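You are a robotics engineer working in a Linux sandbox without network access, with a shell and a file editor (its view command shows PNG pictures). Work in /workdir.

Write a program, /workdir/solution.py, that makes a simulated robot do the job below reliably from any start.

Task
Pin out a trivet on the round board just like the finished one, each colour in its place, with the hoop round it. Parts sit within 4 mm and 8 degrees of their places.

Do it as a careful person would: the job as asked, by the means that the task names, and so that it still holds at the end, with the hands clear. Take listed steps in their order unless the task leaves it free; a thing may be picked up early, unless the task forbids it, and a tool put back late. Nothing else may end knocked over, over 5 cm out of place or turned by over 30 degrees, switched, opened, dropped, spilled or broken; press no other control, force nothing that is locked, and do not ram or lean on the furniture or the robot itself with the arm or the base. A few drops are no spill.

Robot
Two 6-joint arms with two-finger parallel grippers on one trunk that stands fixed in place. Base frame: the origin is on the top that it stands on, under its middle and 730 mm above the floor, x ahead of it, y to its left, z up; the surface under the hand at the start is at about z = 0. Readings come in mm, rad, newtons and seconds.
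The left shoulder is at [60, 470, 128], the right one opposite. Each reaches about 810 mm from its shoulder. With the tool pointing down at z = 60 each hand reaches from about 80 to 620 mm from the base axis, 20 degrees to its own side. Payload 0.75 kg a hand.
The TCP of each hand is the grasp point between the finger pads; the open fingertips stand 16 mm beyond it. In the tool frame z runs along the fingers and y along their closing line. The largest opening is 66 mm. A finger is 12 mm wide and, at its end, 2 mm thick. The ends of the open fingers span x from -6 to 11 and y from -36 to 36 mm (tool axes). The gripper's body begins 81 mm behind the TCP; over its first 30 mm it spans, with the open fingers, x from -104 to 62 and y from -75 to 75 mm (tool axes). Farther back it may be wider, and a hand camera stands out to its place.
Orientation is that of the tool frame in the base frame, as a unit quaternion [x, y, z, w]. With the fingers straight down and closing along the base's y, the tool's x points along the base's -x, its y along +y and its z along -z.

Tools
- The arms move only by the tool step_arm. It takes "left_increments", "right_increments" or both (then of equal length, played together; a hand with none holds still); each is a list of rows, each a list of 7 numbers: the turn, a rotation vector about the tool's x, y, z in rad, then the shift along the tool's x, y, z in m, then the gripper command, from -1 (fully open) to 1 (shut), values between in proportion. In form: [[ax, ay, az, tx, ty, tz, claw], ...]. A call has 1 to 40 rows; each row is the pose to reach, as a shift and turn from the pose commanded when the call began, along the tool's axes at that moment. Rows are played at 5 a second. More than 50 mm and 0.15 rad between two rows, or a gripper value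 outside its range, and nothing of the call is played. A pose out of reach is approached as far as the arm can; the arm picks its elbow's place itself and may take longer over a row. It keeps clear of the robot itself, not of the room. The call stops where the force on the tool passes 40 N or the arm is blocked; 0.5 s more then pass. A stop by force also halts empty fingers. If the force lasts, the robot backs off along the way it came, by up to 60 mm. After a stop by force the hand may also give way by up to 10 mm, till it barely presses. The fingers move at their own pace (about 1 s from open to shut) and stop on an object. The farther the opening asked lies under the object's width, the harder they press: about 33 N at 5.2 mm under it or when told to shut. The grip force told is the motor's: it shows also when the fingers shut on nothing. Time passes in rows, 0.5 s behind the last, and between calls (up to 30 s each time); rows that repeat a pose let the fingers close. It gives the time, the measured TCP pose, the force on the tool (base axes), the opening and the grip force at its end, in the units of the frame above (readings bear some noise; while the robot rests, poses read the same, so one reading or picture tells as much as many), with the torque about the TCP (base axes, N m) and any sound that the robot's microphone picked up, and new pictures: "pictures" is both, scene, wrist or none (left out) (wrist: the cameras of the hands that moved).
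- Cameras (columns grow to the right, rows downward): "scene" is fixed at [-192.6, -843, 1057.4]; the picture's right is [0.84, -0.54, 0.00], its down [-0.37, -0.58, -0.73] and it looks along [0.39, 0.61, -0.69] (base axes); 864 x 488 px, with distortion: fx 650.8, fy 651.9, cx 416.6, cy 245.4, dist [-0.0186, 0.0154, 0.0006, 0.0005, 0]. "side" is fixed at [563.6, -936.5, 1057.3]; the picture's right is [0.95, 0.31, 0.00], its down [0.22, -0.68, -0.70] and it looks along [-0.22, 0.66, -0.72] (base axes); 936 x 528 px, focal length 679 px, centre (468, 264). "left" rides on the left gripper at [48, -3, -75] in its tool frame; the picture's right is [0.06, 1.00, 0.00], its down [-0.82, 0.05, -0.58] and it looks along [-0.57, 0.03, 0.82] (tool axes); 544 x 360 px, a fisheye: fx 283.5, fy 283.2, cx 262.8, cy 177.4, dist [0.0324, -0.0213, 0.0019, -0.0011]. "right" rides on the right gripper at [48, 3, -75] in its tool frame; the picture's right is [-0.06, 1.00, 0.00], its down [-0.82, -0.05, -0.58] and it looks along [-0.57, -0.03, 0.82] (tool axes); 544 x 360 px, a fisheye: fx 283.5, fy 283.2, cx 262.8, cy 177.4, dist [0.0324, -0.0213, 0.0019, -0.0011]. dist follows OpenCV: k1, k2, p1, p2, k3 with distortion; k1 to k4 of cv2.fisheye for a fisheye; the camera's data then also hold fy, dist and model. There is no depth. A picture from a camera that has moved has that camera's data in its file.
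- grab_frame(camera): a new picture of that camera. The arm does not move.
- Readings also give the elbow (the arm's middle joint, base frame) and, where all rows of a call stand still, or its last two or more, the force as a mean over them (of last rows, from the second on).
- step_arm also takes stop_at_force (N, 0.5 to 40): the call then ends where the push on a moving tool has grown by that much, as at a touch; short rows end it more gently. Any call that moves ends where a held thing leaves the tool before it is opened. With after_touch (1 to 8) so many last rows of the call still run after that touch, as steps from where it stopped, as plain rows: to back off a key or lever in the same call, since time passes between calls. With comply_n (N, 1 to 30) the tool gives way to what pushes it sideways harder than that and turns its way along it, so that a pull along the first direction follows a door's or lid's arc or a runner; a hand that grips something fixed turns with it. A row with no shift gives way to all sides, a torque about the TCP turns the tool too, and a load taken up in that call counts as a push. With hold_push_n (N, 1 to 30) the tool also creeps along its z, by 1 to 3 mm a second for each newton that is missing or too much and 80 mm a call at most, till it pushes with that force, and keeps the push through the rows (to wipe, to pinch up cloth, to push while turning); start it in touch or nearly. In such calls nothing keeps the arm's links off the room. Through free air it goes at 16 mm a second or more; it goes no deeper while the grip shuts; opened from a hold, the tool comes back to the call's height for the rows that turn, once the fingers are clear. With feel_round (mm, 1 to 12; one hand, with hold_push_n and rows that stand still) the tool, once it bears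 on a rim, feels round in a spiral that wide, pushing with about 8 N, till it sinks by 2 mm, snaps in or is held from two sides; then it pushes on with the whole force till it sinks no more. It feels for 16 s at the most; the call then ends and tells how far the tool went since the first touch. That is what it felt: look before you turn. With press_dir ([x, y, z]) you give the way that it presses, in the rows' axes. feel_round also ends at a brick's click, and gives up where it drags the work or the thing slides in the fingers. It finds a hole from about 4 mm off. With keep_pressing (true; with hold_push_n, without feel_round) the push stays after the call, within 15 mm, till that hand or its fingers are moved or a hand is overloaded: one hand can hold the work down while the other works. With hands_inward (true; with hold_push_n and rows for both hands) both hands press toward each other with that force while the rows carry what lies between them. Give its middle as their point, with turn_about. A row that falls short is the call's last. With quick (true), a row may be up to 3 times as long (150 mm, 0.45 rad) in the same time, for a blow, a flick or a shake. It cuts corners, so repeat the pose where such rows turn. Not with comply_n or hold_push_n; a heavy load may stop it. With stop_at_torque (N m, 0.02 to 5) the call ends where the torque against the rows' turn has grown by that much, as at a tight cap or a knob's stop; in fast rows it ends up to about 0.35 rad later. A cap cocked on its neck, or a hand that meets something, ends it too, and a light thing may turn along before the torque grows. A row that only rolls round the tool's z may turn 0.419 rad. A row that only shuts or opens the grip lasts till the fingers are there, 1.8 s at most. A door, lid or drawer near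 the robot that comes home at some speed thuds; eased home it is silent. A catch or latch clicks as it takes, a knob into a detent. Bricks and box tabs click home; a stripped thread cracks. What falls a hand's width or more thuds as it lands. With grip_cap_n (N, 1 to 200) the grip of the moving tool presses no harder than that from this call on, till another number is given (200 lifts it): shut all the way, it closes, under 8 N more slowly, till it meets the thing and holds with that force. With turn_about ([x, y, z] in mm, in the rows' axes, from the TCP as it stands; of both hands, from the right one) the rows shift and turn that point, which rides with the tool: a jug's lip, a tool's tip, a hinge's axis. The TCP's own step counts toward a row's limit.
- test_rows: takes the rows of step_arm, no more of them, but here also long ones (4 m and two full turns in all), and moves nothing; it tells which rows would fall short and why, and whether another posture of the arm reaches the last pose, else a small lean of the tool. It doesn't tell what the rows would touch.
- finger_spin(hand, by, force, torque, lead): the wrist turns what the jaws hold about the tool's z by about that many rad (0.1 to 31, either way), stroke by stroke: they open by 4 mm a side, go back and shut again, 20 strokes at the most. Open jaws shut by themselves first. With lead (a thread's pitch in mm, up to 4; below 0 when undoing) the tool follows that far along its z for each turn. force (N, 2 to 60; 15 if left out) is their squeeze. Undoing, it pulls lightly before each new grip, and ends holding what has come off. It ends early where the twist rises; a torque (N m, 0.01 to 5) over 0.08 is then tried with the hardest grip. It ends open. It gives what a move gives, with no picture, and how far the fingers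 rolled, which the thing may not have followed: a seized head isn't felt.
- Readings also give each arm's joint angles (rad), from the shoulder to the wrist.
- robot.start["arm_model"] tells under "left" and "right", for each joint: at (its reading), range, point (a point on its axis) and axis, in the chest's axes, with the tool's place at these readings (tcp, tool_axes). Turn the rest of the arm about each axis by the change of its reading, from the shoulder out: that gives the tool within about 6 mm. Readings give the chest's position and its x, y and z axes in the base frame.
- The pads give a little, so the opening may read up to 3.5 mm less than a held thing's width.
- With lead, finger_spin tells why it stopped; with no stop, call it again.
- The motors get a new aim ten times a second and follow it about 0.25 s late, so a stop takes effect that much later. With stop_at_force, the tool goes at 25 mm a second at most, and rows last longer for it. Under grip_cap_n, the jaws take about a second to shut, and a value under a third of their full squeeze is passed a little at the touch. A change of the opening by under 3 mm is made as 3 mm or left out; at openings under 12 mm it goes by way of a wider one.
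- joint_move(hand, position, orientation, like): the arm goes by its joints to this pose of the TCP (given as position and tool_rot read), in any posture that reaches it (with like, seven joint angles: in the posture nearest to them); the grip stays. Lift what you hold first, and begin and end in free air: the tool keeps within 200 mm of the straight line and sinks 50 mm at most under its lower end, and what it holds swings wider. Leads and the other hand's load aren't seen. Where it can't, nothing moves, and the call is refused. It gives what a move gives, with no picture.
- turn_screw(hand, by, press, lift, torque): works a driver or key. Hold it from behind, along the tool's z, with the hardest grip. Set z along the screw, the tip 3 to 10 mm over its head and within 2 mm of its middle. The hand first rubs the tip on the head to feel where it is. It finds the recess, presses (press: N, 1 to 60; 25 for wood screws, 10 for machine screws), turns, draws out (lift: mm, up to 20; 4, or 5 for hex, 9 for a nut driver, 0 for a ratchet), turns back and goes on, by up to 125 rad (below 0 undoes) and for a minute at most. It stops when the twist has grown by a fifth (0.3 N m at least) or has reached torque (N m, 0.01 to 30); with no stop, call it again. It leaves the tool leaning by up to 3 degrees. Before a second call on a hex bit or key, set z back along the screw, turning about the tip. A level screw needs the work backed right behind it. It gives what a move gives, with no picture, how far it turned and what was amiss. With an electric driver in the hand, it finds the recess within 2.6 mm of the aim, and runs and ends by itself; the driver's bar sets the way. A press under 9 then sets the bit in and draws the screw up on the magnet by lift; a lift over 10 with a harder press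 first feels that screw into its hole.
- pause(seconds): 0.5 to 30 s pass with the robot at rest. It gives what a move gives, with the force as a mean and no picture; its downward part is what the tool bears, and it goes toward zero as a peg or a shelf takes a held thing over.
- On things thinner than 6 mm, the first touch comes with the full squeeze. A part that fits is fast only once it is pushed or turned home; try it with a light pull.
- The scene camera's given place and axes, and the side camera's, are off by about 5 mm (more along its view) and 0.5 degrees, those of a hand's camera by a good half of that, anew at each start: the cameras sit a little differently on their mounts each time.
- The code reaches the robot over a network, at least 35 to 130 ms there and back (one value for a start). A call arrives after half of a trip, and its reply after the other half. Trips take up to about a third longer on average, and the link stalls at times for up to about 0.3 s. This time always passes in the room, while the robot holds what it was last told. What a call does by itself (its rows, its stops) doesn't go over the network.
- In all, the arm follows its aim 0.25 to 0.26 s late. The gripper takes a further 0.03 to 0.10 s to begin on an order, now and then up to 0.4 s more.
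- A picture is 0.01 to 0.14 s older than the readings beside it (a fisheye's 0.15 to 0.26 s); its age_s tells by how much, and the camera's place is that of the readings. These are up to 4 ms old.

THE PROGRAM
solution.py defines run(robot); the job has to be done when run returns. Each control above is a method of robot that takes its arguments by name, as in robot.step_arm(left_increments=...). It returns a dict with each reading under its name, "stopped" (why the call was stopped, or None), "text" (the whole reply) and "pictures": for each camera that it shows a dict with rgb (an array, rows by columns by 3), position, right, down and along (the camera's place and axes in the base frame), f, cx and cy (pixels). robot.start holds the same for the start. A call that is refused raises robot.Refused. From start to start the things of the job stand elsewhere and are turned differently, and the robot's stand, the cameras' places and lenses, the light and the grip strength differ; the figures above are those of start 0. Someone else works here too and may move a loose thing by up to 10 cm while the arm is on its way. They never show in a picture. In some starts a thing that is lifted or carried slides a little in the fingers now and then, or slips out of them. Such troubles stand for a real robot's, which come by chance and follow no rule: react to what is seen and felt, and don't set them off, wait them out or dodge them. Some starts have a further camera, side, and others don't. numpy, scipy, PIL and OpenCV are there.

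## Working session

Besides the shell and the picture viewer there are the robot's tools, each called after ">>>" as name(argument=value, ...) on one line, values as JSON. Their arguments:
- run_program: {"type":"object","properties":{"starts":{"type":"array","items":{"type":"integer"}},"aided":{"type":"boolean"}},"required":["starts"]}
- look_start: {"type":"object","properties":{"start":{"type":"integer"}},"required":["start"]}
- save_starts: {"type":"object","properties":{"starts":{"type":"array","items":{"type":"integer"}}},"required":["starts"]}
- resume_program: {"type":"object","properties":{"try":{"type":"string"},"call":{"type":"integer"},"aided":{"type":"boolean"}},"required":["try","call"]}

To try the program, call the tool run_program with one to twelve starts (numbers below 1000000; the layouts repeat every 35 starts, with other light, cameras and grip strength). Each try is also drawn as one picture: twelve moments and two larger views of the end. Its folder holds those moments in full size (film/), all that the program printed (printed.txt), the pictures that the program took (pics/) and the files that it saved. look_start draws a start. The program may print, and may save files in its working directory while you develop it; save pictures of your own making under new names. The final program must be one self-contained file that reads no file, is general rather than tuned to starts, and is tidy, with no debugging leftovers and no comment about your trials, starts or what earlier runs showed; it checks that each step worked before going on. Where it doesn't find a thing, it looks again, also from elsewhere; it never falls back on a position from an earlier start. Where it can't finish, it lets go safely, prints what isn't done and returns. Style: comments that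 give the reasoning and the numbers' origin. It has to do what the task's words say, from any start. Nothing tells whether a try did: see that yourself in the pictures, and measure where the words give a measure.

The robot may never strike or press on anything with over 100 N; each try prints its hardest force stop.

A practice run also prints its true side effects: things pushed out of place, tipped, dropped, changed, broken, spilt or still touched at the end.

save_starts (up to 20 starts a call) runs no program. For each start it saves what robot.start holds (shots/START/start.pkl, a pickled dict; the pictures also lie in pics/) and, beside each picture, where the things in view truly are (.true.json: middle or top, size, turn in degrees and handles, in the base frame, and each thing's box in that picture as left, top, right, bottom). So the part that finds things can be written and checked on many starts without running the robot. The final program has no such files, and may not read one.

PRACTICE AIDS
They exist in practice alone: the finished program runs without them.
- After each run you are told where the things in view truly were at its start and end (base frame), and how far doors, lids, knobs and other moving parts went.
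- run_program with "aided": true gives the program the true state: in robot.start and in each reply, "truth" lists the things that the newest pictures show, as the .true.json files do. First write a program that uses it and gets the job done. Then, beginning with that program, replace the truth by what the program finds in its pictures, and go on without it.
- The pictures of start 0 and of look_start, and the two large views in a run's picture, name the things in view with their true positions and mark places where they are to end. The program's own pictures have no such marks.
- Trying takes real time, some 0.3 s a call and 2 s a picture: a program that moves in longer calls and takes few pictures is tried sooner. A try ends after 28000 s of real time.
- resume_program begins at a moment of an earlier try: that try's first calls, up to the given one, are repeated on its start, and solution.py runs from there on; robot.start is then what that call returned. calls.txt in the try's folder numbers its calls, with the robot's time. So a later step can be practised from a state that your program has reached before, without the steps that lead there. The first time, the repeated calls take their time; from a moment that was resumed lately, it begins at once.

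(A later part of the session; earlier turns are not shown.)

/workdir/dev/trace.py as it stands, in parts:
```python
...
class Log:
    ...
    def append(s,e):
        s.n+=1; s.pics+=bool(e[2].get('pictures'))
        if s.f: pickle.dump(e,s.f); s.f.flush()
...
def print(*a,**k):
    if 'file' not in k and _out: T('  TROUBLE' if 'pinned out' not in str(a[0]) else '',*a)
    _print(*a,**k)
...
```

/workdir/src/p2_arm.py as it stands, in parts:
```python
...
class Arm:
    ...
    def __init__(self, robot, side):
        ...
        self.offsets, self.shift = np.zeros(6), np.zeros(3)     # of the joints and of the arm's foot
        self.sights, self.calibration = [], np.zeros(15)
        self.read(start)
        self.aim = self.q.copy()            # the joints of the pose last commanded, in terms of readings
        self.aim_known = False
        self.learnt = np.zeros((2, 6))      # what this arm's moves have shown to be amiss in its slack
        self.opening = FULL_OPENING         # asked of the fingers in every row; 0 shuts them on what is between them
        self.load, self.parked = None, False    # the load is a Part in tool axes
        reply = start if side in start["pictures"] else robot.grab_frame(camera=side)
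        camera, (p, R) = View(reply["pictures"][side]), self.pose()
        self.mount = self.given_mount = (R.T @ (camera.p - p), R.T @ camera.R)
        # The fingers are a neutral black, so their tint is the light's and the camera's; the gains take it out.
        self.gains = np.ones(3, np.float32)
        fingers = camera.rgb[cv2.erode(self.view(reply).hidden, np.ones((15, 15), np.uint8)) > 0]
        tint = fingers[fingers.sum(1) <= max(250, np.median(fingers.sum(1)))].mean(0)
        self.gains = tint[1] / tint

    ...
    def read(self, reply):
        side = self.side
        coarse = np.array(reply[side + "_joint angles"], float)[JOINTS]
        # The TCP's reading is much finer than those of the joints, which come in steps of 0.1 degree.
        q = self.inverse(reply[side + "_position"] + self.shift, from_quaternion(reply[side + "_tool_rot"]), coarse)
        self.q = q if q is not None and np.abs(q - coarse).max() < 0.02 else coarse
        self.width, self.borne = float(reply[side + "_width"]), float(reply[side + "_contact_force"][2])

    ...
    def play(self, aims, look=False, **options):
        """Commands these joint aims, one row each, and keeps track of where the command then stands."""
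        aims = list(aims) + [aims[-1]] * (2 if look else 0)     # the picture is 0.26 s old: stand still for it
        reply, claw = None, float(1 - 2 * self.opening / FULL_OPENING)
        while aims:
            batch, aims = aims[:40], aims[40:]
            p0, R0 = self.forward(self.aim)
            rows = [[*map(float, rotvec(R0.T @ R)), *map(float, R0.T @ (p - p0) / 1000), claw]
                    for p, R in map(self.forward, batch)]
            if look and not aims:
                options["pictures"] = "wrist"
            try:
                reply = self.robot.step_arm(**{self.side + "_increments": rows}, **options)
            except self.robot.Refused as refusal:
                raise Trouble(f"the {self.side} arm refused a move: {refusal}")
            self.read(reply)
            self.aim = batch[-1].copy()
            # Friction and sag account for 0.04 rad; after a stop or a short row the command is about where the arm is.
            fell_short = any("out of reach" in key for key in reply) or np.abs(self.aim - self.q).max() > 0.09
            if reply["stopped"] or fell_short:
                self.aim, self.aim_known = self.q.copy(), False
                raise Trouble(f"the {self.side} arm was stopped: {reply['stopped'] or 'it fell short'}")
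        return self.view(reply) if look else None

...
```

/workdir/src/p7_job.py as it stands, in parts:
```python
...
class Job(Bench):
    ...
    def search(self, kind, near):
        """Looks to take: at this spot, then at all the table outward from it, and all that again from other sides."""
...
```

>>> run_program(starts=[2000,2003,2006,2009,2012,2015,2018,2021,2024,2027,2030,2033], aided=false)

```text
start 2000: the program ran to its end; ended at 5369 s after 1222 calls; force stops 0; side effects: none; picture: runs/023_start2000/film.png
truly, at the start (base frame, mm): striped rosette middle [398.0, 344.0, 25.0], turned 90.0 degrees; cream rosette middle [222.0, 344.0, 25.0], turned 90.0 degrees; red rosette middle [222.0, 256.0, 25.0], turned 90.0 degrees; black rosette middle [310.0, 388.0, 25.0], turned 90.0 degrees; cream rosette middle [398.0, 256.0, 25.0], turned 90.0 degrees; red rosette middle [310.0, 300.0, 25.0], turned 90.0 degrees; black rosette middle [311.0, 212.0, 25.0], turned 84.0 degrees; green bead middle [343.0, -446.0, 8.0], turned 51.0 degrees; cream bead middle [421.0, -14.0, 8.0], turned -18.0 degrees; green bead middle [181.0, -49.0, 8.0], turned 30.0 degrees; cream bead middle [137.0, -31.0, 8.0], turned -2.0 degrees; green bead middle [60.0, -185.0, 8.0], turned -71.0 degrees; cream bead middle [286.0, -313.0, 8.0], turned -15.0 degrees; striped border hoop middle [406.0, -171.0, 8.0], turned 93.0 degrees; finished trivet middle [580.0, 75.0, 114.0], turned -83.0 degrees
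truly, at the end (base frame, mm): striped rosette middle [281.0, 40.0, 21.0], turned 47.0 degrees; cream rosette middle [280.0, 97.0, 26.0], turned -177.0 degrees; red rosette middle [230.0, 69.0, 21.0], turned 64.0 degrees; black rosette middle [230.0, 12.0, 21.0], turned 43.0 degrees; cream rosette middle [280.0, 97.0, 21.0], turned 62.0 degrees; red rosette middle [330.0, 12.0, 21.0], turned 43.0 degrees; black rosette middle [330.0, 68.0, 21.0], turned 70.0 degrees; green bead middle [318.0, -25.0, 26.0], turned 144.0 degrees; cream bead middle [355.0, 41.0, 26.0], turned -5.0 degrees; green bead middle [318.0, 105.0, 26.0], turned 72.0 degrees; cream bead middle [243.0, 105.0, 26.0], turned -13.0 degrees; green bead middle [205.0, 40.0, 26.0], turned -92.0 degrees; cream bead middle [242.0, -26.0, 26.0], turned 15.0 degrees; striped border hoop middle [279.0, 39.0, 26.0], turned 145.0 degrees; black lantern band middle [165.0, -715.0, 15.0], turned -90.0 degrees; narrow openwork band middle [340.0, -720.0, 15.0], turned -90.0 degrees
Trying again for the cream rosette: the cream rosette does not show in the fingers.
No cream rosette was found.
No cream rosette was found.
No cream rosette was found.
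No cream rosette was found.
Trying again for the green bead: the green bead is no longer where it was.
No cream rosette was found.
No cream rosette was found.
No cream rosette was found.
No cream rosette was found.
Not done: cream rosette.

start 2003: the program ran to its end; ended at 909 s after 360 calls; force stops 0; side effects: none; picture: runs/023_start2003/film.png
truly, at the start (base frame, mm): striped rosette middle [398.0, 344.0, 25.0], turned 90.0 degrees; cream rosette middle [222.0, 344.0, 25.0], turned 90.0 degrees; red rosette middle [222.0, 256.0, 25.0], turned 90.0 degrees; black rosette middle [310.0, 388.0, 25.0], turned 90.0 degrees; cream rosette middle [397.0, 256.0, 25.0], turned 86.0 degrees; red rosette middle [310.0, 300.0, 25.0], turned 90.0 degrees; black rosette middle [310.0, 212.0, 25.0], turned 90.0 degrees; green bead middle [26.0, -268.0, 8.0], turned 17.0 degrees; cream bead middle [426.0, 1.0, 8.0], turned 1.0 degrees; green bead middle [150.0, 64.0, 8.0], turned 146.0 degrees; cream bead middle [435.0, -361.0, 8.0], turned -95.0 degrees; green bead middle [222.0, -416.0, 8.0], turned 102.0 degrees; cream bead middle [302.0, -344.0, 8.0], turned 176.0 degrees; striped border hoop middle [413.0, -215.0, 8.0], turned 93.0 degrees; finished trivet middle [551.0, 91.0, 114.0], turned -89.0 degrees
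truly, at the end (base frame, mm): striped rosette middle [280.0, 39.0, 21.0], turned 49.0 degrees; cream rosette middle [279.0, -17.0, 21.0], turned 81.0 degrees; red rosette middle [230.0, 69.0, 21.0], turned 71.0 degrees; black rosette middle [231.0, 11.0, 21.0], turned 42.0 degrees; cream rosette middle [280.0, 97.0, 21.0], turned 85.0 degrees; red rosette middle [329.0, 12.0, 21.0], turned 66.0 degrees; black rosette middle [330.0, 68.0, 21.0], turned 84.0 degrees; green bead middle [205.0, 41.0, 26.0], turned -17.0 degrees; cream bead middle [356.0, 41.0, 26.0], turned 43.0 degrees; green bead middle [318.0, 105.0, 26.0], turned 70.0 degrees; cream bead middle [242.0, -25.0, 26.0], turned -54.0 degrees; green bead middle [317.0, -25.0, 26.0], turned 148.0 degrees; cream bead middle [242.0, 106.0, 26.0], turned -123.0 degrees; striped border hoop middle [280.0, 40.0, 26.0], turned 147.0 degrees; narrow openwork band middle [340.0, -720.0, 15.0], turned -90.0 degrees; black lantern band middle [165.0, -715.0, 15.0], turned -90.0 degrees
The trivet is pinned out, with the hoop round it.

start 2006: the program ran to its end; ended at 919 s after 348 calls; force stops 0; side effects: none; picture: runs/023_start2006/film.png
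truly, at the start (base frame, mm): striped rosette middle [398.0, 344.0, 25.0], turned 90.0 degrees; cream rosette middle [222.0, 344.0, 25.0], turned 90.0 degrees; red rosette middle [222.0, 256.0, 25.0], turned 90.0 degrees; black rosette middle [310.0, 387.0, 25.0], turned 92.0 degrees; cream rosette middle [398.0, 256.0, 25.0], turned 90.0 degrees; red rosette middle [310.0, 300.0, 25.0], turned 90.0 degrees; black rosette middle [310.0, 212.0, 25.0], turned 90.0 degrees; green bead middle [139.0, -222.0, 8.0], turned 106.0 degrees; cream bead middle [398.0, -44.0, 8.0], turned 70.0 degrees; green bead middle [261.0, -87.0, 8.0], turned 113.0 degrees; cream bead middle [257.0, -406.0, 8.0], turned 47.0 degrees; green bead middle [303.0, -185.0, 8.0], turned 130.0 degrees; cream bead middle [272.0, -254.0, 8.0], turned -86.0 degrees; striped border hoop middle [509.0, -267.0, 8.0], turned 73.0 degrees; finished trivet middle [560.0, 13.0, 114.0], turned -102.0 degrees
truly, at the end (base frame, mm): striped rosette middle [280.0, 41.0, 21.0], turned 47.0 degrees; cream rosette middle [279.0, -17.0, 21.0], turned 76.0 degrees; red rosette middle [231.0, 68.0, 21.0], turned 66.0 degrees; black rosette middle [230.0, 12.0, 21.0], turned 45.0 degrees; cream rosette middle [280.0, 98.0, 21.0], turned 79.0 degrees; red rosette middle [330.0, 11.0, 21.0], turned 47.0 degrees; black rosette middle [329.0, 68.0, 21.0], turned 79.0 degrees; green bead middle [318.0, -25.0, 26.0], turned 99.0 degrees; cream bead middle [355.0, 40.0, 26.0], turned 120.0 degrees; green bead middle [317.0, 105.0, 26.0], turned 133.0 degrees; cream bead middle [242.0, -26.0, 26.0], turned 83.0 degrees; green bead middle [205.0, 40.0, 26.0], turned 158.0 degrees; cream bead middle [242.0, 106.0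, 26.0], turned -54.0 degrees; striped border hoop middle [281.0, 39.0, 26.0], turned 120.0 degrees; black lantern band middle [165.0, -715.0, 15.0], turned -90.0 degrees; narrow openwork band middle [340.0, -720.0, 15.0], turned -90.0 degrees
Trying again for the cream bead: the cream bead is no longer where it was.
The trivet is pinned out, with the hoop round it.

start 2009: the program ran to its end; ended at 1001 s after 384 calls; force stops 0; side effects: none; picture: runs/023_start2009/film.png
truly, at the start (base frame, mm): striped rosette middle [398.0, 344.0, 25.0], turned 90.0 degrees; cream rosette middle [222.0, 344.0, 25.0], turned 90.0 degrees; red rosette middle [222.0, 256.0, 25.0], turned 90.0 degrees; black rosette middle [310.0, 388.0, 25.0], turned 90.0 degrees; cream rosette middle [398.0, 256.0, 25.0], turned 90.0 degrees; red rosette middle [310.0, 300.0, 25.0], turned 90.0 degrees; black rosette middle [310.0, 212.0, 25.0], turned 90.0 degrees; green bead middle [160.0, -290.0, 8.0], turned -96.0 degrees; cream bead middle [126.0, 89.0, 8.0], turned 45.0 degrees; green bead middle [468.0, 28.0, 8.0], turned -172.0 degrees; cream bead middle [91.0, -60.0, 8.0], turned -83.0 degrees; green bead middle [265.0, -186.0, 8.0], turned -135.0 degrees; cream bead middle [208.0, -52.0, 8.0], turned -60.0 degrees; striped border hoop middle [439.0, -203.0, 8.0], turned -171.0 degrees; finished trivet middle [553.0, 178.0, 114.0], turned -91.0 degrees
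truly, at the end (base frame, mm): striped rosette middle [281.0, 40.0, 21.0], turned 49.0 degrees; cream rosette middle [280.0, -18.0, 21.0], turned 77.0 degrees; red rosette middle [230.0, 68.0, 21.0], turned 71.0 degrees; black rosette middle [230.0, 11.0, 21.0], turned 33.0 degrees; cream rosette middle [279.0, 97.0, 21.0], turned 74.0 degrees; red rosette middle [329.0, 11.0, 21.0], turned 39.0 degrees; black rosette middle [330.0, 68.0, 21.0], turned 77.0 degrees; green bead middle [318.0, -25.0, 26.0], turned -97.0 degrees; cream bead middle [243.0, 105.0, 26.0], turned 77.0 degrees; green bead middle [317.0, 105.0, 26.0], turned 64.0 degrees; cream bead middle [242.0, -25.0, 26.0], turned 24.0 degrees; green bead middle [205.0, 40.0, 26.0], turned -116.0 degrees; cream bead middle [355.0, 40.0, 26.0], turned 16.0 degrees; striped border hoop middle [281.0, 39.0, 26.0], turned -114.0 degrees; black lantern band middle [165.0, -715.0, 15.0], turned -90.0 degrees; narrow openwork band middle [340.0, -720.0, 15.0], turned -90.0 degrees
Trying again for the green bead: the right arm was stopped: stopped in row 4 (right hand): the held thing left the tool; the commanded pose is now the measured one.
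The trivet is pinned out, with the hoop round it.

start 2012: the program ran to its end; ended at 970 s after 371 calls; force stops 0; side effects: none; picture: runs/023_start2012/film.png
truly, at the start (base frame, mm): striped rosette middle [448.0, 344.0, 25.0], turned 90.0 degrees; cream rosette middle [272.0, 344.0, 25.0], turned 90.0 degrees; red rosette middle [272.0, 256.0, 25.0], turned 90.0 degrees; black rosette middle [360.0, 388.0, 25.0], turned 90.0 degrees; cream rosette middle [448.0, 256.0, 25.0], turned 90.0 degrees; red rosette middle [360.0, 300.0, 25.0], turned 90.0 degrees; black rosette middle [360.0, 212.0, 25.0], turned 90.0 degrees; green bead middle [265.0, -409.0, 8.0], turned -139.0 degrees; cream bead middle [171.0, -279.0, 8.0], turned 83.0 degrees; green bead middle [171.0, 31.0, 8.0], turned 100.0 degrees; cream bead middle [377.0, -76.0, 8.0], turned -82.0 degrees; green bead middle [250.0, -85.0, 10.0], turned -131.0 degrees; cream bead middle [206.0, -12.0, 8.0], turned 83.0 degrees; striped border hoop middle [454.0, -324.0, 8.0], turned -111.0 degrees; narrow openwork band middle [390.0, -720.0, 15.0], turned -90.0 degrees; black lantern band middle [215.0, -715.0, 15.0], turned -90.0 degrees
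truly, at the end (base frame, mm): striped rosette middle [329.0, 41.0, 21.0], turned 47.0 degrees; cream rosette middle [329.0, -18.0, 21.0], turned 72.0 degrees; red rosette middle [280.0, 68.0, 21.0], turned 58.0 degrees; black rosette middle [281.0, 11.0, 21.0], turned 39.0 degrees; cream rosette middle [330.0, 97.0, 21.0], turned 59.0 degrees; red rosette middle [380.0, 11.0, 21.0], turned 154.0 degrees; black rosette middle [379.0, 68.0, 21.0], turned 78.0 degrees; green bead middle [368.0, -25.0, 26.0], turned -35.0 degrees; cream bead middle [292.0, -26.0, 26.0], turned 81.0 degrees; green bead middle [367.0, 105.0, 26.0], turned 122.0 degrees; cream bead middle [406.0, 40.0, 26.0], turned -115.0 degrees; green bead middle [255.0, 40.0, 26.0], turned -83.0 degrees; cream bead middle [293.0, 105.0, 26.0], turned 116.0 degrees; striped border hoop middle [331.0, 38.0, 26.0], turned -31.0 degrees; black lantern band middle [215.0, -715.0, 15.0], turned -90.0 degrees; narrow openwork band middle [390.0, -720.0, 15.0], turned -90.0 degrees
Trying again for the red rosette: the red rosette does not show in the fingers.
The trivet is pinned out, with the hoop round it.

start 2015: the program ran to its end; ended at 859 s after 341 calls; force stops 0; side effects: none; picture: runs/023_start2015/film.png
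truly, at the start (base frame, mm): striped rosette middle [399.0, 344.0, 25.0], turned 87.0 degrees; cream rosette middle [222.0, 344.0, 25.0], turned 90.0 degrees; red rosette middle [222.0, 256.0, 25.0], turned 90.0 degrees; black rosette middle [310.0, 388.0, 25.0], turned 90.0 degrees; cream rosette middle [398.0, 256.0, 25.0], turned 90.0 degrees; red rosette middle [310.0, 300.0, 25.0], turned 90.0 degrees; black rosette middle [310.0, 212.0, 25.0], turned 90.0 degrees; green bead middle [91.0, -9.0, 8.0], turned -131.0 degrees; cream bead middle [105.0, -299.0, 8.0], turned 56.0 degrees; green bead middle [174.0, -51.0, 8.0], turned 51.0 degrees; cream bead middle [208.0, -308.0, 18.0], turned 162.0 degrees; green bead middle [250.0, -390.0, 8.0], turned 53.0 degrees; cream bead middle [315.0, -127.0, 8.0], turned -110.0 degrees; striped border hoop middle [400.0, -287.0, 8.0], turned -14.0 degrees; narrow openwork band middle [340.0, -720.0, 15.0], turned -90.0 degrees; black lantern band middle [165.0, -715.0, 15.0], turned -90.0 degrees
truly, at the end (base frame, mm): striped rosette middle [280.0, 39.0, 21.0], turned 46.0 degrees; cream rosette middle [280.0, -18.0, 21.0], turned 67.0 degrees; red rosette middle [231.0, 69.0, 21.0], turned 70.0 degrees; black rosette middle [231.0, 11.0, 21.0], turned 38.0 degrees; cream rosette middle [280.0, 97.0, 21.0], turned 76.0 degrees; red rosette middle [330.0, 11.0, 21.0], turned 56.0 degrees; black rosette middle [329.0, 68.0, 21.0], turned 98.0 degrees; green bead middle [205.0, 40.0, 26.0], turned 103.0 degrees; cream bead middle [242.0, -26.0, 26.0], turned 47.0 degrees; green bead middle [318.0, 105.0, 26.0], turned 72.0 degrees; cream bead middle [242.0, 105.0, 26.0], turned 140.0 degrees; green bead middle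 [317.0, -25.0, 26.0], turned 96.0 degrees; cream bead middle [355.0, 39.0, 26.0], turned -137.0 degrees; striped border hoop middle [279.0, 39.0, 26.0], turned 57.0 degrees; narrow openwork band middle [340.0, -720.0, 15.0], turned -90.0 degrees; black lantern band middle [165.0, -715.0, 15.0], turned -90.0 degrees
Trying again for the cream bead: the cream bead is no longer where it was.
The trivet is pinned out, with the hoop round it.

start 2018: the program ran to its end; ended at 956 s after 356 calls; force stops 0; side effects: none; picture: runs/023_start2018/film.png
truly, at the start (base frame, mm): striped rosette middle [398.0, 344.0, 25.0], turned 90.0 degrees; cream rosette middle [222.0, 344.0, 25.0], turned 90.0 degrees; red rosette middle [222.0, 256.0, 25.0], turned 90.0 degrees; black rosette middle [310.0, 388.0, 25.0], turned 90.0 degrees; cream rosette middle [398.0, 256.0, 25.0], turned 90.0 degrees; red rosette middle [310.0, 300.0, 25.0], turned 90.0 degrees; black rosette middle [310.0, 212.0, 25.0], turned 90.0 degrees; green bead middle [229.0, -412.0, 8.0], turned -96.0 degrees; cream bead middle [268.0, -323.0, 8.0], turned -108.0 degrees; green bead middle [292.0, -84.0, 8.0], turned -65.0 degrees; cream bead middle [254.0, -133.0, 8.0], turned 126.0 degrees; green bead middle [136.0, -311.0, 8.0], turned -61.0 degrees; cream bead middle [179.0, -371.0, 10.0], turned 136.0 degrees; striped border hoop middle [485.0, -252.0, 8.0], turned 167.0 degrees; finished trivet middle [552.0, 58.0, 114.0], turned -81.0 degrees
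truly, at the end (base frame, mm): striped rosette middle [280.0, 40.0, 21.0], turned 46.0 degrees; cream rosette middle [280.0, -17.0, 21.0], turned 87.0 degrees; red rosette middle [231.0, 69.0, 21.0], turned 70.0 degrees; black rosette middle [231.0, 11.0, 21.0], turned 44.0 degrees; cream rosette middle [280.0, 97.0, 21.0], turned 78.0 degrees; red rosette middle [330.0, 11.0, 21.0], turned 46.0 degrees; black rosette middle [330.0, 68.0, 21.0], turned 80.0 degrees; green bead middle [317.0, -25.0, 26.0], turned -50.0 degrees; cream bead middle [243.0, 106.0, 26.0], turned -53.0 degrees; green bead middle [317.0, 105.0, 26.0], turned -43.0 degrees; cream bead middle [355.0, 40.0, 26.0], turned 148.0 degrees; green bead middle [204.0, 40.0, 26.0], turned -84.0 degrees; cream bead middle [242.0, -25.0, 26.0], turned 136.0 degrees; striped border hoop middle [281.0, 39.0, 26.0], turned -125.0 degrees; black lantern band middle [165.0, -715.0, 15.0], turned -90.0 degrees; narrow openwork band middle [340.0, -720.0, 15.0], turned -90.0 degrees
The trivet is pinned out, with the hoop round it.

start 2021: the program ran to its end; ended at 958 s after 351 calls; force stops 0; side effects: none; picture: runs/023_start2021/film.png
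truly, at the start (base frame, mm): striped rosette middle [398.0, 344.0, 25.0], turned 90.0 degrees; cream rosette middle [222.0, 344.0, 25.0], turned 90.0 degrees; red rosette middle [222.0, 256.0, 25.0], turned 90.0 degrees; black rosette middle [310.0, 388.0, 25.0], turned 90.0 degrees; cream rosette middle [398.0, 256.0, 25.0], turned 90.0 degrees; red rosette middle [310.0, 300.0, 25.0], turned 90.0 degrees; black rosette middle [310.0, 212.0, 25.0], turned 90.0 degrees; green bead middle [370.0, -101.0, 8.0], turned -138.0 degrees; cream bead middle [175.0, -49.0, 8.0], turned 69.0 degrees; green bead middle [149.0, 74.0, 8.0], turned 90.0 degrees; cream bead middle [429.0, -5.0, 8.0], turned -93.0 degrees; green bead middle [92.0, -18.0, 8.0], turned 110.0 degrees; cream bead middle [179.0, -409.0, 8.0], turned -156.0 degrees; striped border hoop middle [464.0, -247.0, 8.0], turned -168.0 degrees; narrow openwork band middle [340.0, -720.0, 15.0], turned -90.0 degrees; black lantern band middle [165.0, -715.0, 15.0], turned -90.0 degrees
truly, at the end (base frame, mm): striped rosette middle [280.0, 40.0, 21.0], turned 49.0 degrees; cream rosette middle [280.0, -17.0, 21.0], turned 79.0 degrees; red rosette middle [231.0, 68.0, 21.0], turned 80.0 degrees; black rosette middle [230.0, 11.0, 21.0], turned 43.0 degrees; cream rosette middle [280.0, 97.0, 21.0], turned 72.0 degrees; red rosette middle [330.0, 11.0, 21.0], turned 48.0 degrees; black rosette middle [330.0, 68.0, 21.0], turned 79.0 degrees; green bead middle [318.0, -25.0, 26.0], turned -128.0 degrees; cream bead middle [243.0, 106.0, 26.0], turned 84.0 degrees; green bead middle [317.0, 106.0, 26.0], turned 107.0 degrees; cream bead middle [355.0, 40.0, 26.0], turned -69.0 degrees; green bead middle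 [205.0, 40.0, 26.0], turned 13.0 degrees; cream bead middle [242.0, -25.0, 26.0], turned -109.0 degrees; striped border hoop middle [280.0, 40.0, 26.0], turned -95.0 degrees; black lantern band middle [165.0, -715.0, 15.0], turned -90.0 degrees; narrow openwork band middle [340.0, -720.0, 15.0], turned -90.0 degrees
The trivet is pinned out, with the hoop round it.

start 2024: the program ran to its end; ended at 857 s after 358 calls; force stops 0; side effects: none; picture: runs/023_start2024/film.png
truly, at the start (base frame, mm): striped rosette middle [398.0, 344.0, 25.0], turned 90.0 degrees; cream rosette middle [222.0, 344.0, 25.0], turned 90.0 degrees; red rosette middle [222.0, 256.0, 25.0], turned 90.0 degrees; black rosette middle [310.0, 388.0, 25.0], turned 90.0 degrees; cream rosette middle [398.0, 256.0, 25.0], turned 90.0 degrees; red rosette middle [310.0, 300.0, 25.0], turned 90.0 degrees; black rosette middle [310.0, 212.0, 25.0], turned 90.0 degrees; green bead middle [389.0, 84.0, 8.0], turned -123.0 degrees; cream bead middle [106.0, 114.0, 8.0], turned -21.0 degrees; green bead middle [101.0, -32.0, 8.0], turned 6.0 degrees; cream bead middle [170.0, 3.0, 8.0], turned 121.0 degrees; green bead middle [272.0, -309.0, 8.0], turned 160.0 degrees; cream bead middle [105.0, -73.0, 8.0], turned 76.0 degrees; striped border hoop middle [501.0, -219.0, 8.0], turned -7.0 degrees; narrow openwork band middle [340.0, -720.0, 15.0], turned -90.0 degrees; black lantern band middle [165.0, -715.0, 15.0], turned -90.0 degrees
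truly, at the end (base frame, mm): striped rosette middle [280.0, 40.0, 21.0], turned 49.0 degrees; cream rosette middle [280.0, -18.0, 21.0], turned 87.0 degrees; red rosette middle [230.0, 69.0, 21.0], turned 61.0 degrees; black rosette middle [230.0, 11.0, 21.0], turned 35.0 degrees; cream rosette middle [280.0, 97.0, 21.0], turned 76.0 degrees; red rosette middle [330.0, 11.0, 21.0], turned 53.0 degrees; black rosette middle [329.0, 69.0, 21.0], turned 84.0 degrees; green bead middle [318.0, 105.0, 26.0], turned -10.0 degrees; cream bead middle [242.0, 105.0, 26.0], turned -20.0 degrees; green bead middle [205.0, 40.0, 26.0], turned -15.0 degrees; cream bead middle [355.0, 40.0, 26.0], turned 161.0 degrees; green bead middle [318.0, -25.0, 26.0], turned -174.0 degrees; cream bead middle [242.0, -26.0, 26.0], turned 112.0 degrees; striped border hoop middle [280.0, 39.0, 26.0], turned 51.0 degrees; narrow openwork band middle [340.0, -720.0, 15.0], turned -90.0 degrees; black lantern band middle [165.0, -715.0, 15.0], turned -90.0 degrees
The trivet is pinned out, with the hoop round it.

start 2027: the program ran to its end; ended at 892 s after 364 calls; force stops 0; side effects: none; picture: runs/023_start2027/film.png
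truly, at the start (base frame, mm): striped rosette middle [348.0, 344.0, 25.0], turned 90.0 degrees; cream rosette middle [172.0, 344.0, 25.0], turned 90.0 degrees; red rosette middle [172.0, 256.0, 25.0], turned 90.0 degrees; black rosette middle [260.0, 388.0, 25.0], turned 90.0 degrees; cream rosette middle [348.0, 256.0, 25.0], turned 90.0 degrees; red rosette middle [260.0, 300.0, 25.0], turned 90.0 degrees; black rosette middle [260.0, 212.0, 25.0], turned 90.0 degrees; green bead middle [306.0, -203.0, 8.0], turned -20.0 degrees; cream bead middle [310.0, -72.0, 8.0], turned 101.0 degrees; green bead middle [83.0, 98.0, 8.0], turned -147.0 degrees; cream bead middle [354.0, 53.0, 8.0], turned -178.0 degrees; green bead middle [19.0, -224.0, 8.0], turned -72.0 degrees; cream bead middle [285.0, -421.0, 8.0], turned 85.0 degrees; striped border hoop middle [499.0, -195.0, 8.0], turned -65.0 degrees; narrow openwork band middle [290.0, -720.0, 15.0], turned -90.0 degrees; finished trivet middle [532.0, 70.0, 114.0], turned -88.0 degrees
truly, at the end (base frame, mm): striped rosette middle [230.0, 40.0, 21.0], turned 44.0 degrees; cream rosette middle [230.0, -17.0, 21.0], turned 85.0 degrees; red rosette middle [180.0, 69.0, 21.0], turned 82.0 degrees; black rosette middle [181.0, 11.0, 21.0], turned 37.0 degrees; cream rosette middle [230.0, 98.0, 21.0], turned 64.0 degrees; red rosette middle [280.0, 11.0, 21.0], turned 61.0 degrees; black rosette middle [279.0, 69.0, 21.0], turned 78.0 degrees; green bead middle [155.0, 40.0, 26.0], turned -1.0 degrees; cream bead middle [193.0, 106.0, 26.0], turned 160.0 degrees; green bead middle [267.0, 106.0, 26.0], turned 140.0 degrees; cream bead middle [305.0, 40.0, 26.0], turned 122.0 degrees; green bead middle [268.0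, -26.0, 26.0], turned -140.0 degrees; cream bead middle [192.0, -25.0, 26.0], turned 140.0 degrees; striped border hoop middle [230.0, 41.0, 26.0], turned -28.0 degrees; narrow openwork band middle [290.0, -720.0, 15.0], turned -90.0 degrees; black lantern band middle [115.0, -715.0, 15.0], turned -90.0 degrees
Trying again for the green bead: the green bead is no longer where it was.
The trivet is pinned out, with the hoop round it.

start 2030: the program ran to its end; ended at 1030 s after 391 calls; force stops 0; side effects: none; picture: runs/023_start2030/film.png
truly, at the start (base frame, mm): striped rosette middle [398.0, 344.0, 25.0], turned 90.0 degrees; cream rosette middle [222.0, 344.0, 25.0], turned 90.0 degrees; red rosette middle [222.0, 256.0, 25.0], turned 90.0 degrees; black rosette middle [310.0, 388.0, 25.0], turned 90.0 degrees; cream rosette middle [398.0, 256.0, 25.0], turned 99.0 degrees; red rosette middle [310.0, 300.0, 25.0], turned 90.0 degrees; black rosette middle [310.0, 212.0, 25.0], turned 90.0 degrees; green bead middle [132.0, -230.0, 8.0], turned -6.0 degrees; cream bead middle [144.0, -56.0, 8.0], turned -158.0 degrees; green bead middle [274.0, -117.0, 8.0], turned 129.0 degrees; cream bead middle [14.0, -81.0, 8.0], turned -123.0 degrees; green bead middle [256.0, -270.0, 8.0], turned 85.0 degrees; cream bead middle [91.0, -231.0, 8.0], turned 117.0 degrees; striped border hoop middle [481.0, -249.0, 8.0], turned -158.0 degrees; finished trivet middle [568.0, 86.0, 114.0], turned -84.0 degrees
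truly, at the end (base frame, mm): striped rosette middle [280.0, 40.0, 21.0], turned 50.0 degrees; cream rosette middle [280.0, -18.0, 21.0], turned 76.0 degrees; red rosette middle [231.0, 68.0, 21.0], turned 70.0 degrees; black rosette middle [231.0, 11.0, 21.0], turned 35.0 degrees; cream rosette middle [280.0, 97.0, 21.0], turned 77.0 degrees; red rosette middle [329.0, 11.0, 21.0], turned 41.0 degrees; black rosette middle [330.0, 69.0, 21.0], turned 79.0 degrees; green bead middle [205.0, 40.0, 26.0], turned 48.0 degrees; cream bead middle [356.0, 40.0, 26.0], turned -145.0 degrees; green bead middle [317.0, 104.0, 26.0], turned 143.0 degrees; cream bead middle [243.0, 105.0, 26.0], turned -9.0 degrees; green bead middle [317.0, -24.0, 26.0], turned 104.0 degrees; cream bead middle [243.0, -25.0, 26.0], turned 97.0 degrees; striped border hoop middle [280.0, 39.0, 26.0], turned -94.0 degrees; black lantern band middle [165.0, -715.0, 15.0], turned -90.0 degrees; narrow openwork band middle [340.0, -720.0, 15.0], turned -90.0 degrees
The trivet is pinned out, with the hoop round it.

start 2033: the program ran to its end; ended at 891 s after 360 calls; force stops 0; side effects: none; picture: runs/023_start2033/film.png
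truly, at the start (base frame, mm): striped rosette middle [398.0, 344.0, 25.0], turned 90.0 degrees; cream rosette middle [222.0, 344.0, 25.0], turned 90.0 degrees; red rosette middle [222.0, 256.0, 25.0], turned 90.0 degrees; black rosette middle [310.0, 388.0, 25.0], turned 90.0 degrees; cream rosette middle [398.0, 256.0, 25.0], turned 90.0 degrees; red rosette middle [310.0, 300.0, 25.0], turned 90.0 degrees; black rosette middle [310.0, 212.0, 25.0], turned 90.0 degrees; green bead middle [111.0, 63.0, 8.0], turned 67.0 degrees; cream bead middle [225.0, 142.0, 8.0], turned -30.0 degrees; green bead middle [137.0, -97.0, 8.0], turned 0.0 degrees; cream bead middle [182.0, -63.0, 8.0], turned 48.0 degrees; green bead middle [100.0, -231.0, 8.0], turned 44.0 degrees; cream bead middle [100.0, -290.0, 8.0], turned -169.0 degrees; striped border hoop middle [428.0, -349.0, 8.0], turned 61.0 degrees; narrow openwork band middle [340.0, -720.0, 15.0], turned -90.0 degrees; black lantern band middle [165.0, -715.0, 15.0], turned -90.0 degrees
truly, at the end (base frame, mm): striped rosette middle [280.0, 40.0, 21.0], turned 47.0 degrees; cream rosette middle [280.0, -17.0, 21.0], turned 91.0 degrees; red rosette middle [230.0, 68.0, 21.0], turned 75.0 degrees; black rosette middle [231.0, 11.0, 21.0], turned 43.0 degrees; cream rosette middle [280.0, 97.0, 21.0], turned 76.0 degrees; red rosette middle [330.0, 11.0, 21.0], turned 57.0 degrees; black rosette middle [329.0, 69.0, 21.0], turned 81.0 degrees; green bead middle [318.0, 104.0, 26.0], turned 26.0 degrees; cream bead middle [355.0, 40.0, 26.0], turned -36.0 degrees; green bead middle [205.0, 40.0, 26.0], turned -6.0 degrees; cream bead middle [242.0, 105.0, 26.0], turned 68.0 degrees; green bead middle [318.0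, -25.0, 26.0], turned 61.0 degrees; cream bead middle [242.0, -26.0, 26.0], turned 178.0 degrees; striped border hoop middle [281.0, 41.0, 26.0], turned 151.0 degrees; black lantern band middle [165.0, -715.0, 15.0], turned -90.0 degrees; narrow openwork band middle [340.0, -720.0, 15.0], turned -90.0 degrees
The trivet is pinned out, with the hoop round it.
```

```bash
cd /workdir; ls runs/023_start2000 runs/023_start2000/pics | head -20; ls runs/023_start2000/pics | wc -l; sed -n 60,135p runs/023_start2000/calls.txt | tr '\n' ';' | sed 's/step_arm/s/g; s/grab_frame/G/g; s/ s / /g'; ls runs/023_start2000/pics | grep png | sed -n 40,100p | tr '\n' ' '
```

```text
runs/023_start2000:
calls.txt
film
film.png
pics
printed.txt
solution.py

runs/023_start2000/pics:
000_left.json
000_left.png
000_right.json
000_right.png
000_scene.json
000_scene.png
000_side.json
000_side.png
006_scene.json
006_scene.png
007_left.json
1398
60 211.5 s;61 213.5 s;62 214.7 s;63 218.0 s;64 220.0 s;65 223.9 s;66 225.9 s;67 225.9 G;68 227.3 s;69 228.3 s;70 229.3 s;71 230.2 s;72 231.2 s;73 233.1 s;74 234.5 s;75 234.6 G;76 236.2 s;77 238.1 s;78 240.1 s;79 243.5 s;80 247.2 s;81 252.5 s;82 253.5 s;83 255.5 s;84 256.6 s;85 257.6 s;86 260.3 s;87 262.3 s;88 266.5 s;89 268.6 s;90 268.6 G;91 269.8 s;92 271.8 s;93 273.7 s;94 275.7 s;95 277.2 s;96 277.3 G;97 279.1 s;98 281.0 s;99 283.2 s;100 286.4 s;101 293.3 s;102 300.2 s;103 304.4 s;104 308.0 s;105 313.4 s;106 314.6 s;107 316.6 s;108 317.5 s;109 320.5 s;110 322.5 s;111 327.6 s;112 329.2 s;113 329.2 G;114 330.4 s;115 332.3 s;116 333.9 s;117 333.9 G;118 335.6 s;119 337.5 s;120 339.7 s;121 342.3 s;122 346.4 s;123 349.7 s;124 354.7 s;125 356.6 s;126 357.8 s;127 360.6 s;128 362.7 s;129 366.9 s;130 368.9 s;131 369.0 G;132 370.0 s;133 372.0 s;134 373.7 s;135 373.8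 G;065_left.png 068_left.png 071_left.png 077_left.png 081_left.png 082_left.png 083_left.png 084_left.png 088_left.png 090_left.png 093_left.png 1000_left.png 1001_left.png 1002_left.png 1003_left.png 1005_right.png 1007_left.png 1009_right.png 1010_right.png 1011_right.png 1013_left.png 1014_left.png 1016_right.png 1018_left.png 101_left.png 1020_right.png 1021_right.png 1023_right.png 1026_left.png 1028_right.png 1030_left.png 1031_left.png 1032_left.png 1034_left.png 1036_right.png 1038_left.png 1039_left.png 1041_right.png 1043_left.png 1044_left.png 1046_right.png 1047_right.png 1048_right.png 1050_right.png 1052_left.png 1053_left.png 1054_left.png 1055_left.png 1058_right.png 1059_right.png 105_left.png 1063_left.png 1066_right.png 1067_right.png 1069_right.png 106_left.png 1070_right.png 1071_right.png 1072_right.png 1075_right.png 1077_right.png 
```

```bash
cd /workdir; python - <<'E'
import glob,cv2,numpy as np,os
F=sorted(glob.glob('runs/023_start2000/pics/*.png'),key=lambda f:int(os.path.basename(f).split('_')[0]))
F=[f for f in F if 160<=int(os.path.basename(f).split('_')[0])<=215][:24]
ims=[]
for f in F:
    im=cv2.resize(cv2.imread(f),(326,216),interpolation=cv2.INTER_AREA); cv2.putText(im,os.path.basename(f)[:-4],(3,14),0,.5,(0,255,255),1); ims.append(im)
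while len(ims)%4: ims.append(ims[0]*0)
cv2.imwrite('t.png',np.vstack([np.hstack(ims[i:i+4]) for i in range(0,len(ims),4)]))
E
```

```text
(no output)
```

View /workdir/t.png

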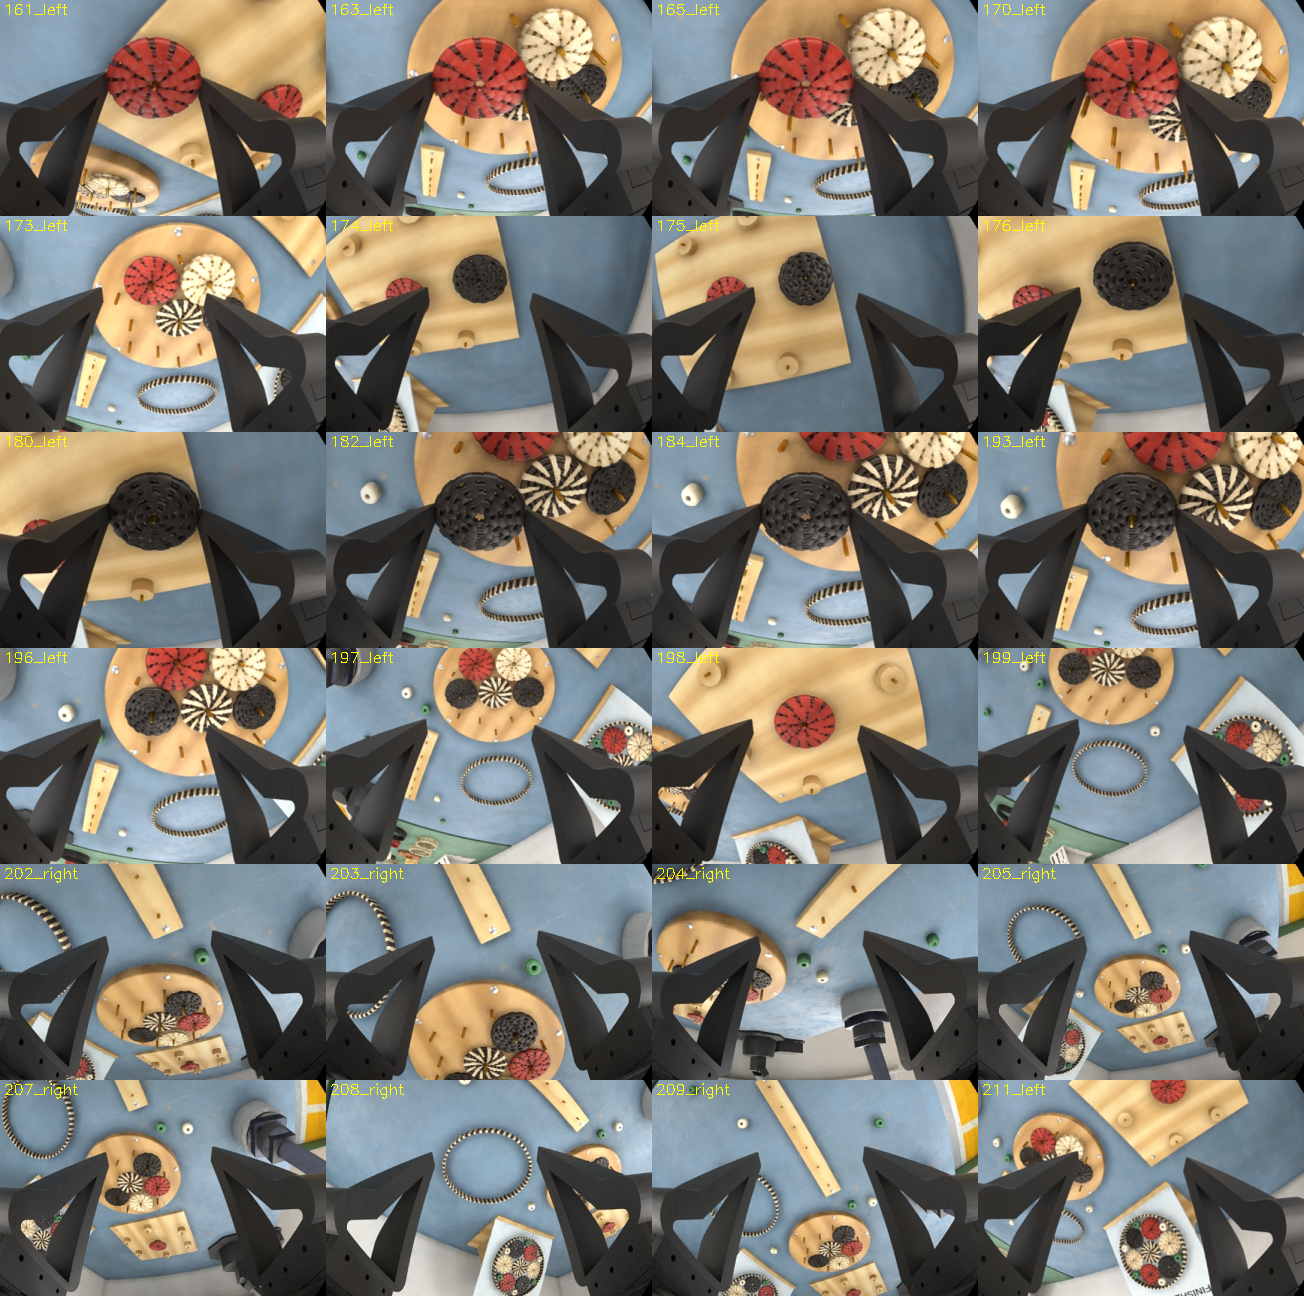

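```bash
cd /workdir; cat > dev/pp.py <<'E'
import glob,cv2,numpy as np,os,sys
run,a,b=sys.argv[1],int(sys.argv[2]),int(sys.argv[3])
F=sorted(glob.glob(f'runs/{run}/pics/*.png'),key=lambda f:int(os.path.basename(f).split('_')[0]))
F=[f for f in F if a<=int(os.path.basename(f).split('_')[0])<=b][:24]
ims=[]
for f in F:
    im=cv2.resize(cv2.imread(f),(326,216),interpolation=cv2.INTER_AREA); cv2.putText(im,os.path.basename(f)[:-4],(3,14),0,.5,(0,255,255),1); ims.append(im)
while len(ims)%4: ims.append(ims[0]*0)
cv2.imwrite('t.png',np.vstack([np.hstack(ims[i:i+4]) for i in range(0,len(ims),4)]))
E
python dev/pp.py 023_start2000 104 158
```

```text
(no output)
```

View /workdir/t.png

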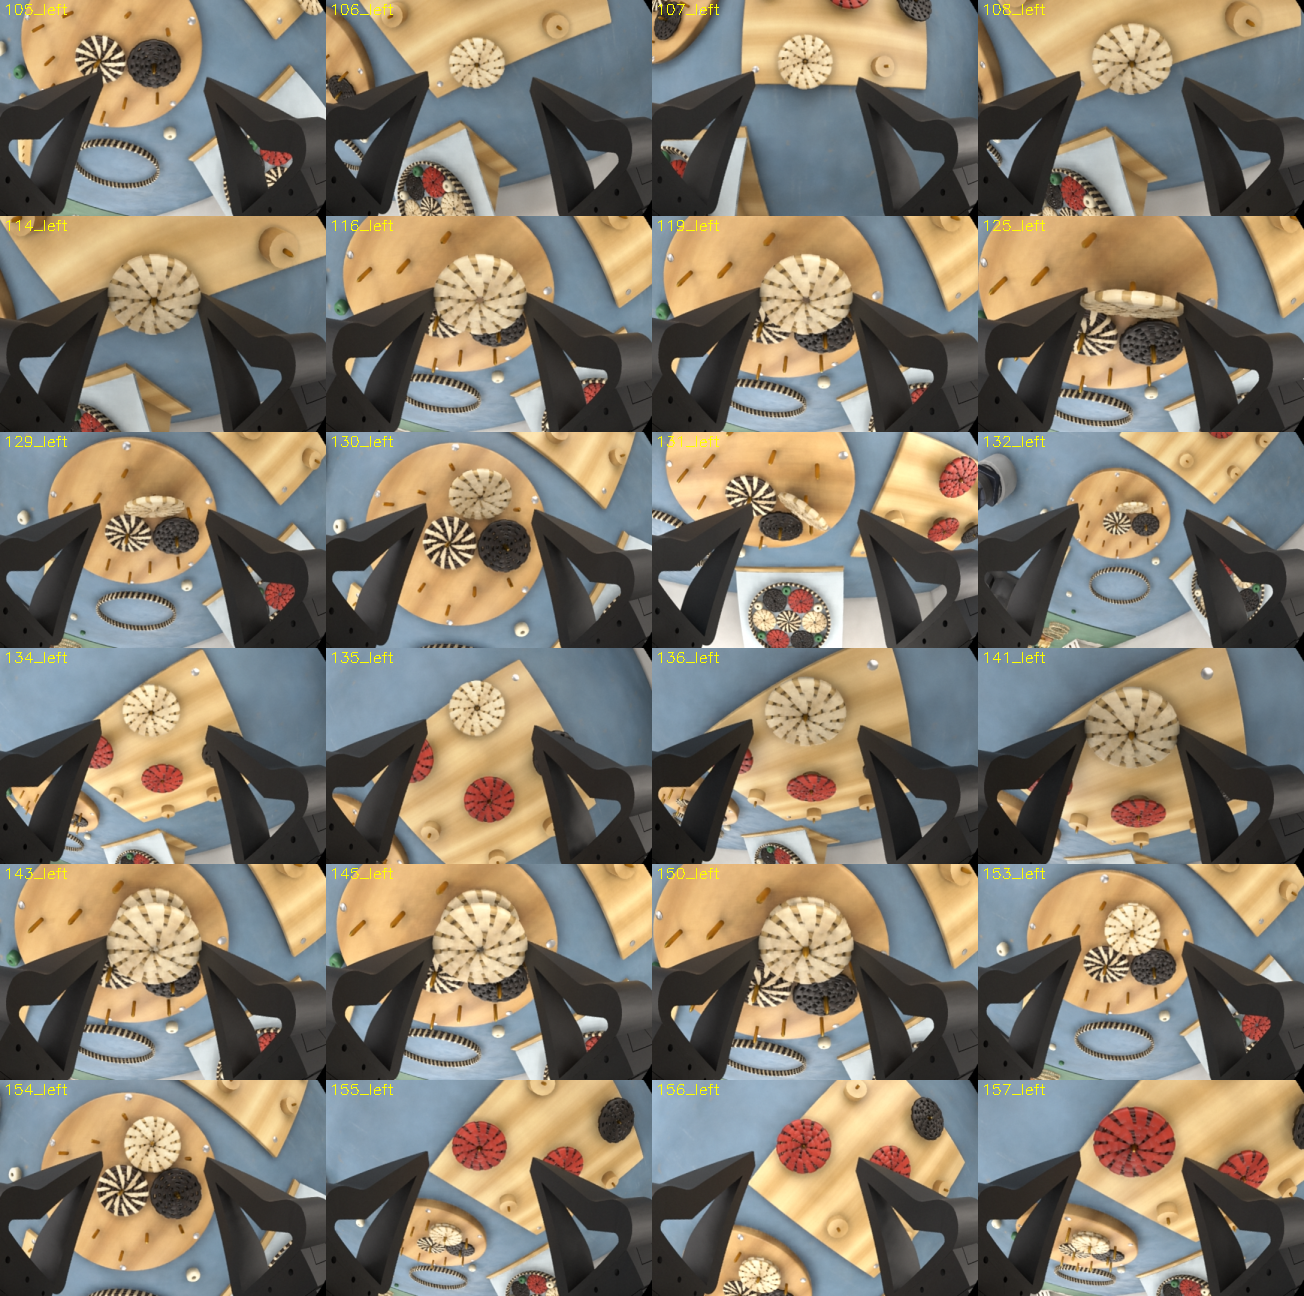

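```bash
cd /workdir; cat > /tmp/a.py <<'E'
import glob,re,numpy as np,collections
N=collections.Counter()
for f in sorted(glob.glob('/workdir/runs/0[12][0-9]_*/trace.txt')):
    if int(f.split('/')[3][:3])<14: continue
    L=open(f).read().split('\n')
    for i,l in enumerate(L):
        if ' settle ' in l and ' shift ' in L[i-1]:
            k=next(x for x in L[i::-1] if 'FILL' in x).split()[4]
            n=next(n for n in range(i+1,len(L)) if re.search('insert|TROUBLE|shift',L[n])); nxt=L[n]
            ok='insert True' in nxt; N[k,ok]+=1
            if not ok:
                loads=[x for x in L[i:n] if ' load ' in x]
                print(f.split('/')[3],k,l[:4],re.search(r'settle.*',l)[0][7:],'|',(re.search(r'\] \[(.*?)\]',loads[0])[1] if loads else ''),'|',nxt[12:].strip()[-50:])
print(N)
E
python /tmp/a.py
```

```text
014_start530 rosette   56 True 6 [-0.1 -0.2 -0. ] | 47.1  0.  | insert False
014_start547 rosette  238 False 8 [ 0.7 -0.8  0.9] |  | tte: the red rosette does not show in the fingers.
016_start639 bead  228 False 8 [-3.5 -2.3  1.1] |  | bead: the green bead does not show in the fingers.
016_start655 bead  222 True 1 [ 0.2  0.2 -0.5] | -23.8   0.7 | shift [-0.2 -0.  -0.4]
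017_start713 rosette  171 False 8 [ 0.6 -2.5  3.5] F-5 |  | e: the cream rosette does not show in the fingers.
019_start811 rosette   72 True 3 [ 0.6 -0.1  0.2] F0 | 37.6 -2.5 | insert False
020_start1019 rosette   55 True 7 [-0.   0.1 -0.3] F-6 | 82.1  5.3 | insert False
020_start1019 rosette  118 False 8 [ 2.3 -0.7  0.1] F-2 |  | e: the cream rosette does not show in the fingers.
021_start1052 rosette   77 False 8 [ 2.  -0.7  1.6] F-6 |  | e: the black rosette does not show in the fingers.
021_start1059 bead  218 False 3 [0.2 0.2 4.8] F-4 | 30.9  0.2 | insert False
Counter({('rosette', True): 743, ('bead', True): 631, ('hoop', True): 104, ('rosette', False): 7, ('bead', False): 3})
```

>>> save_starts(starts=[2000,2012])

```text
shots/2000: start.pkl, pics/000_scene.true.json, pics/000_right.true.json, pics/000_left.true.json, pics/000_side.true.json
shots/2012: start.pkl, pics/000_scene.true.json, pics/000_right.true.json, pics/000_left.true.json, pics/000_side.true.json
```

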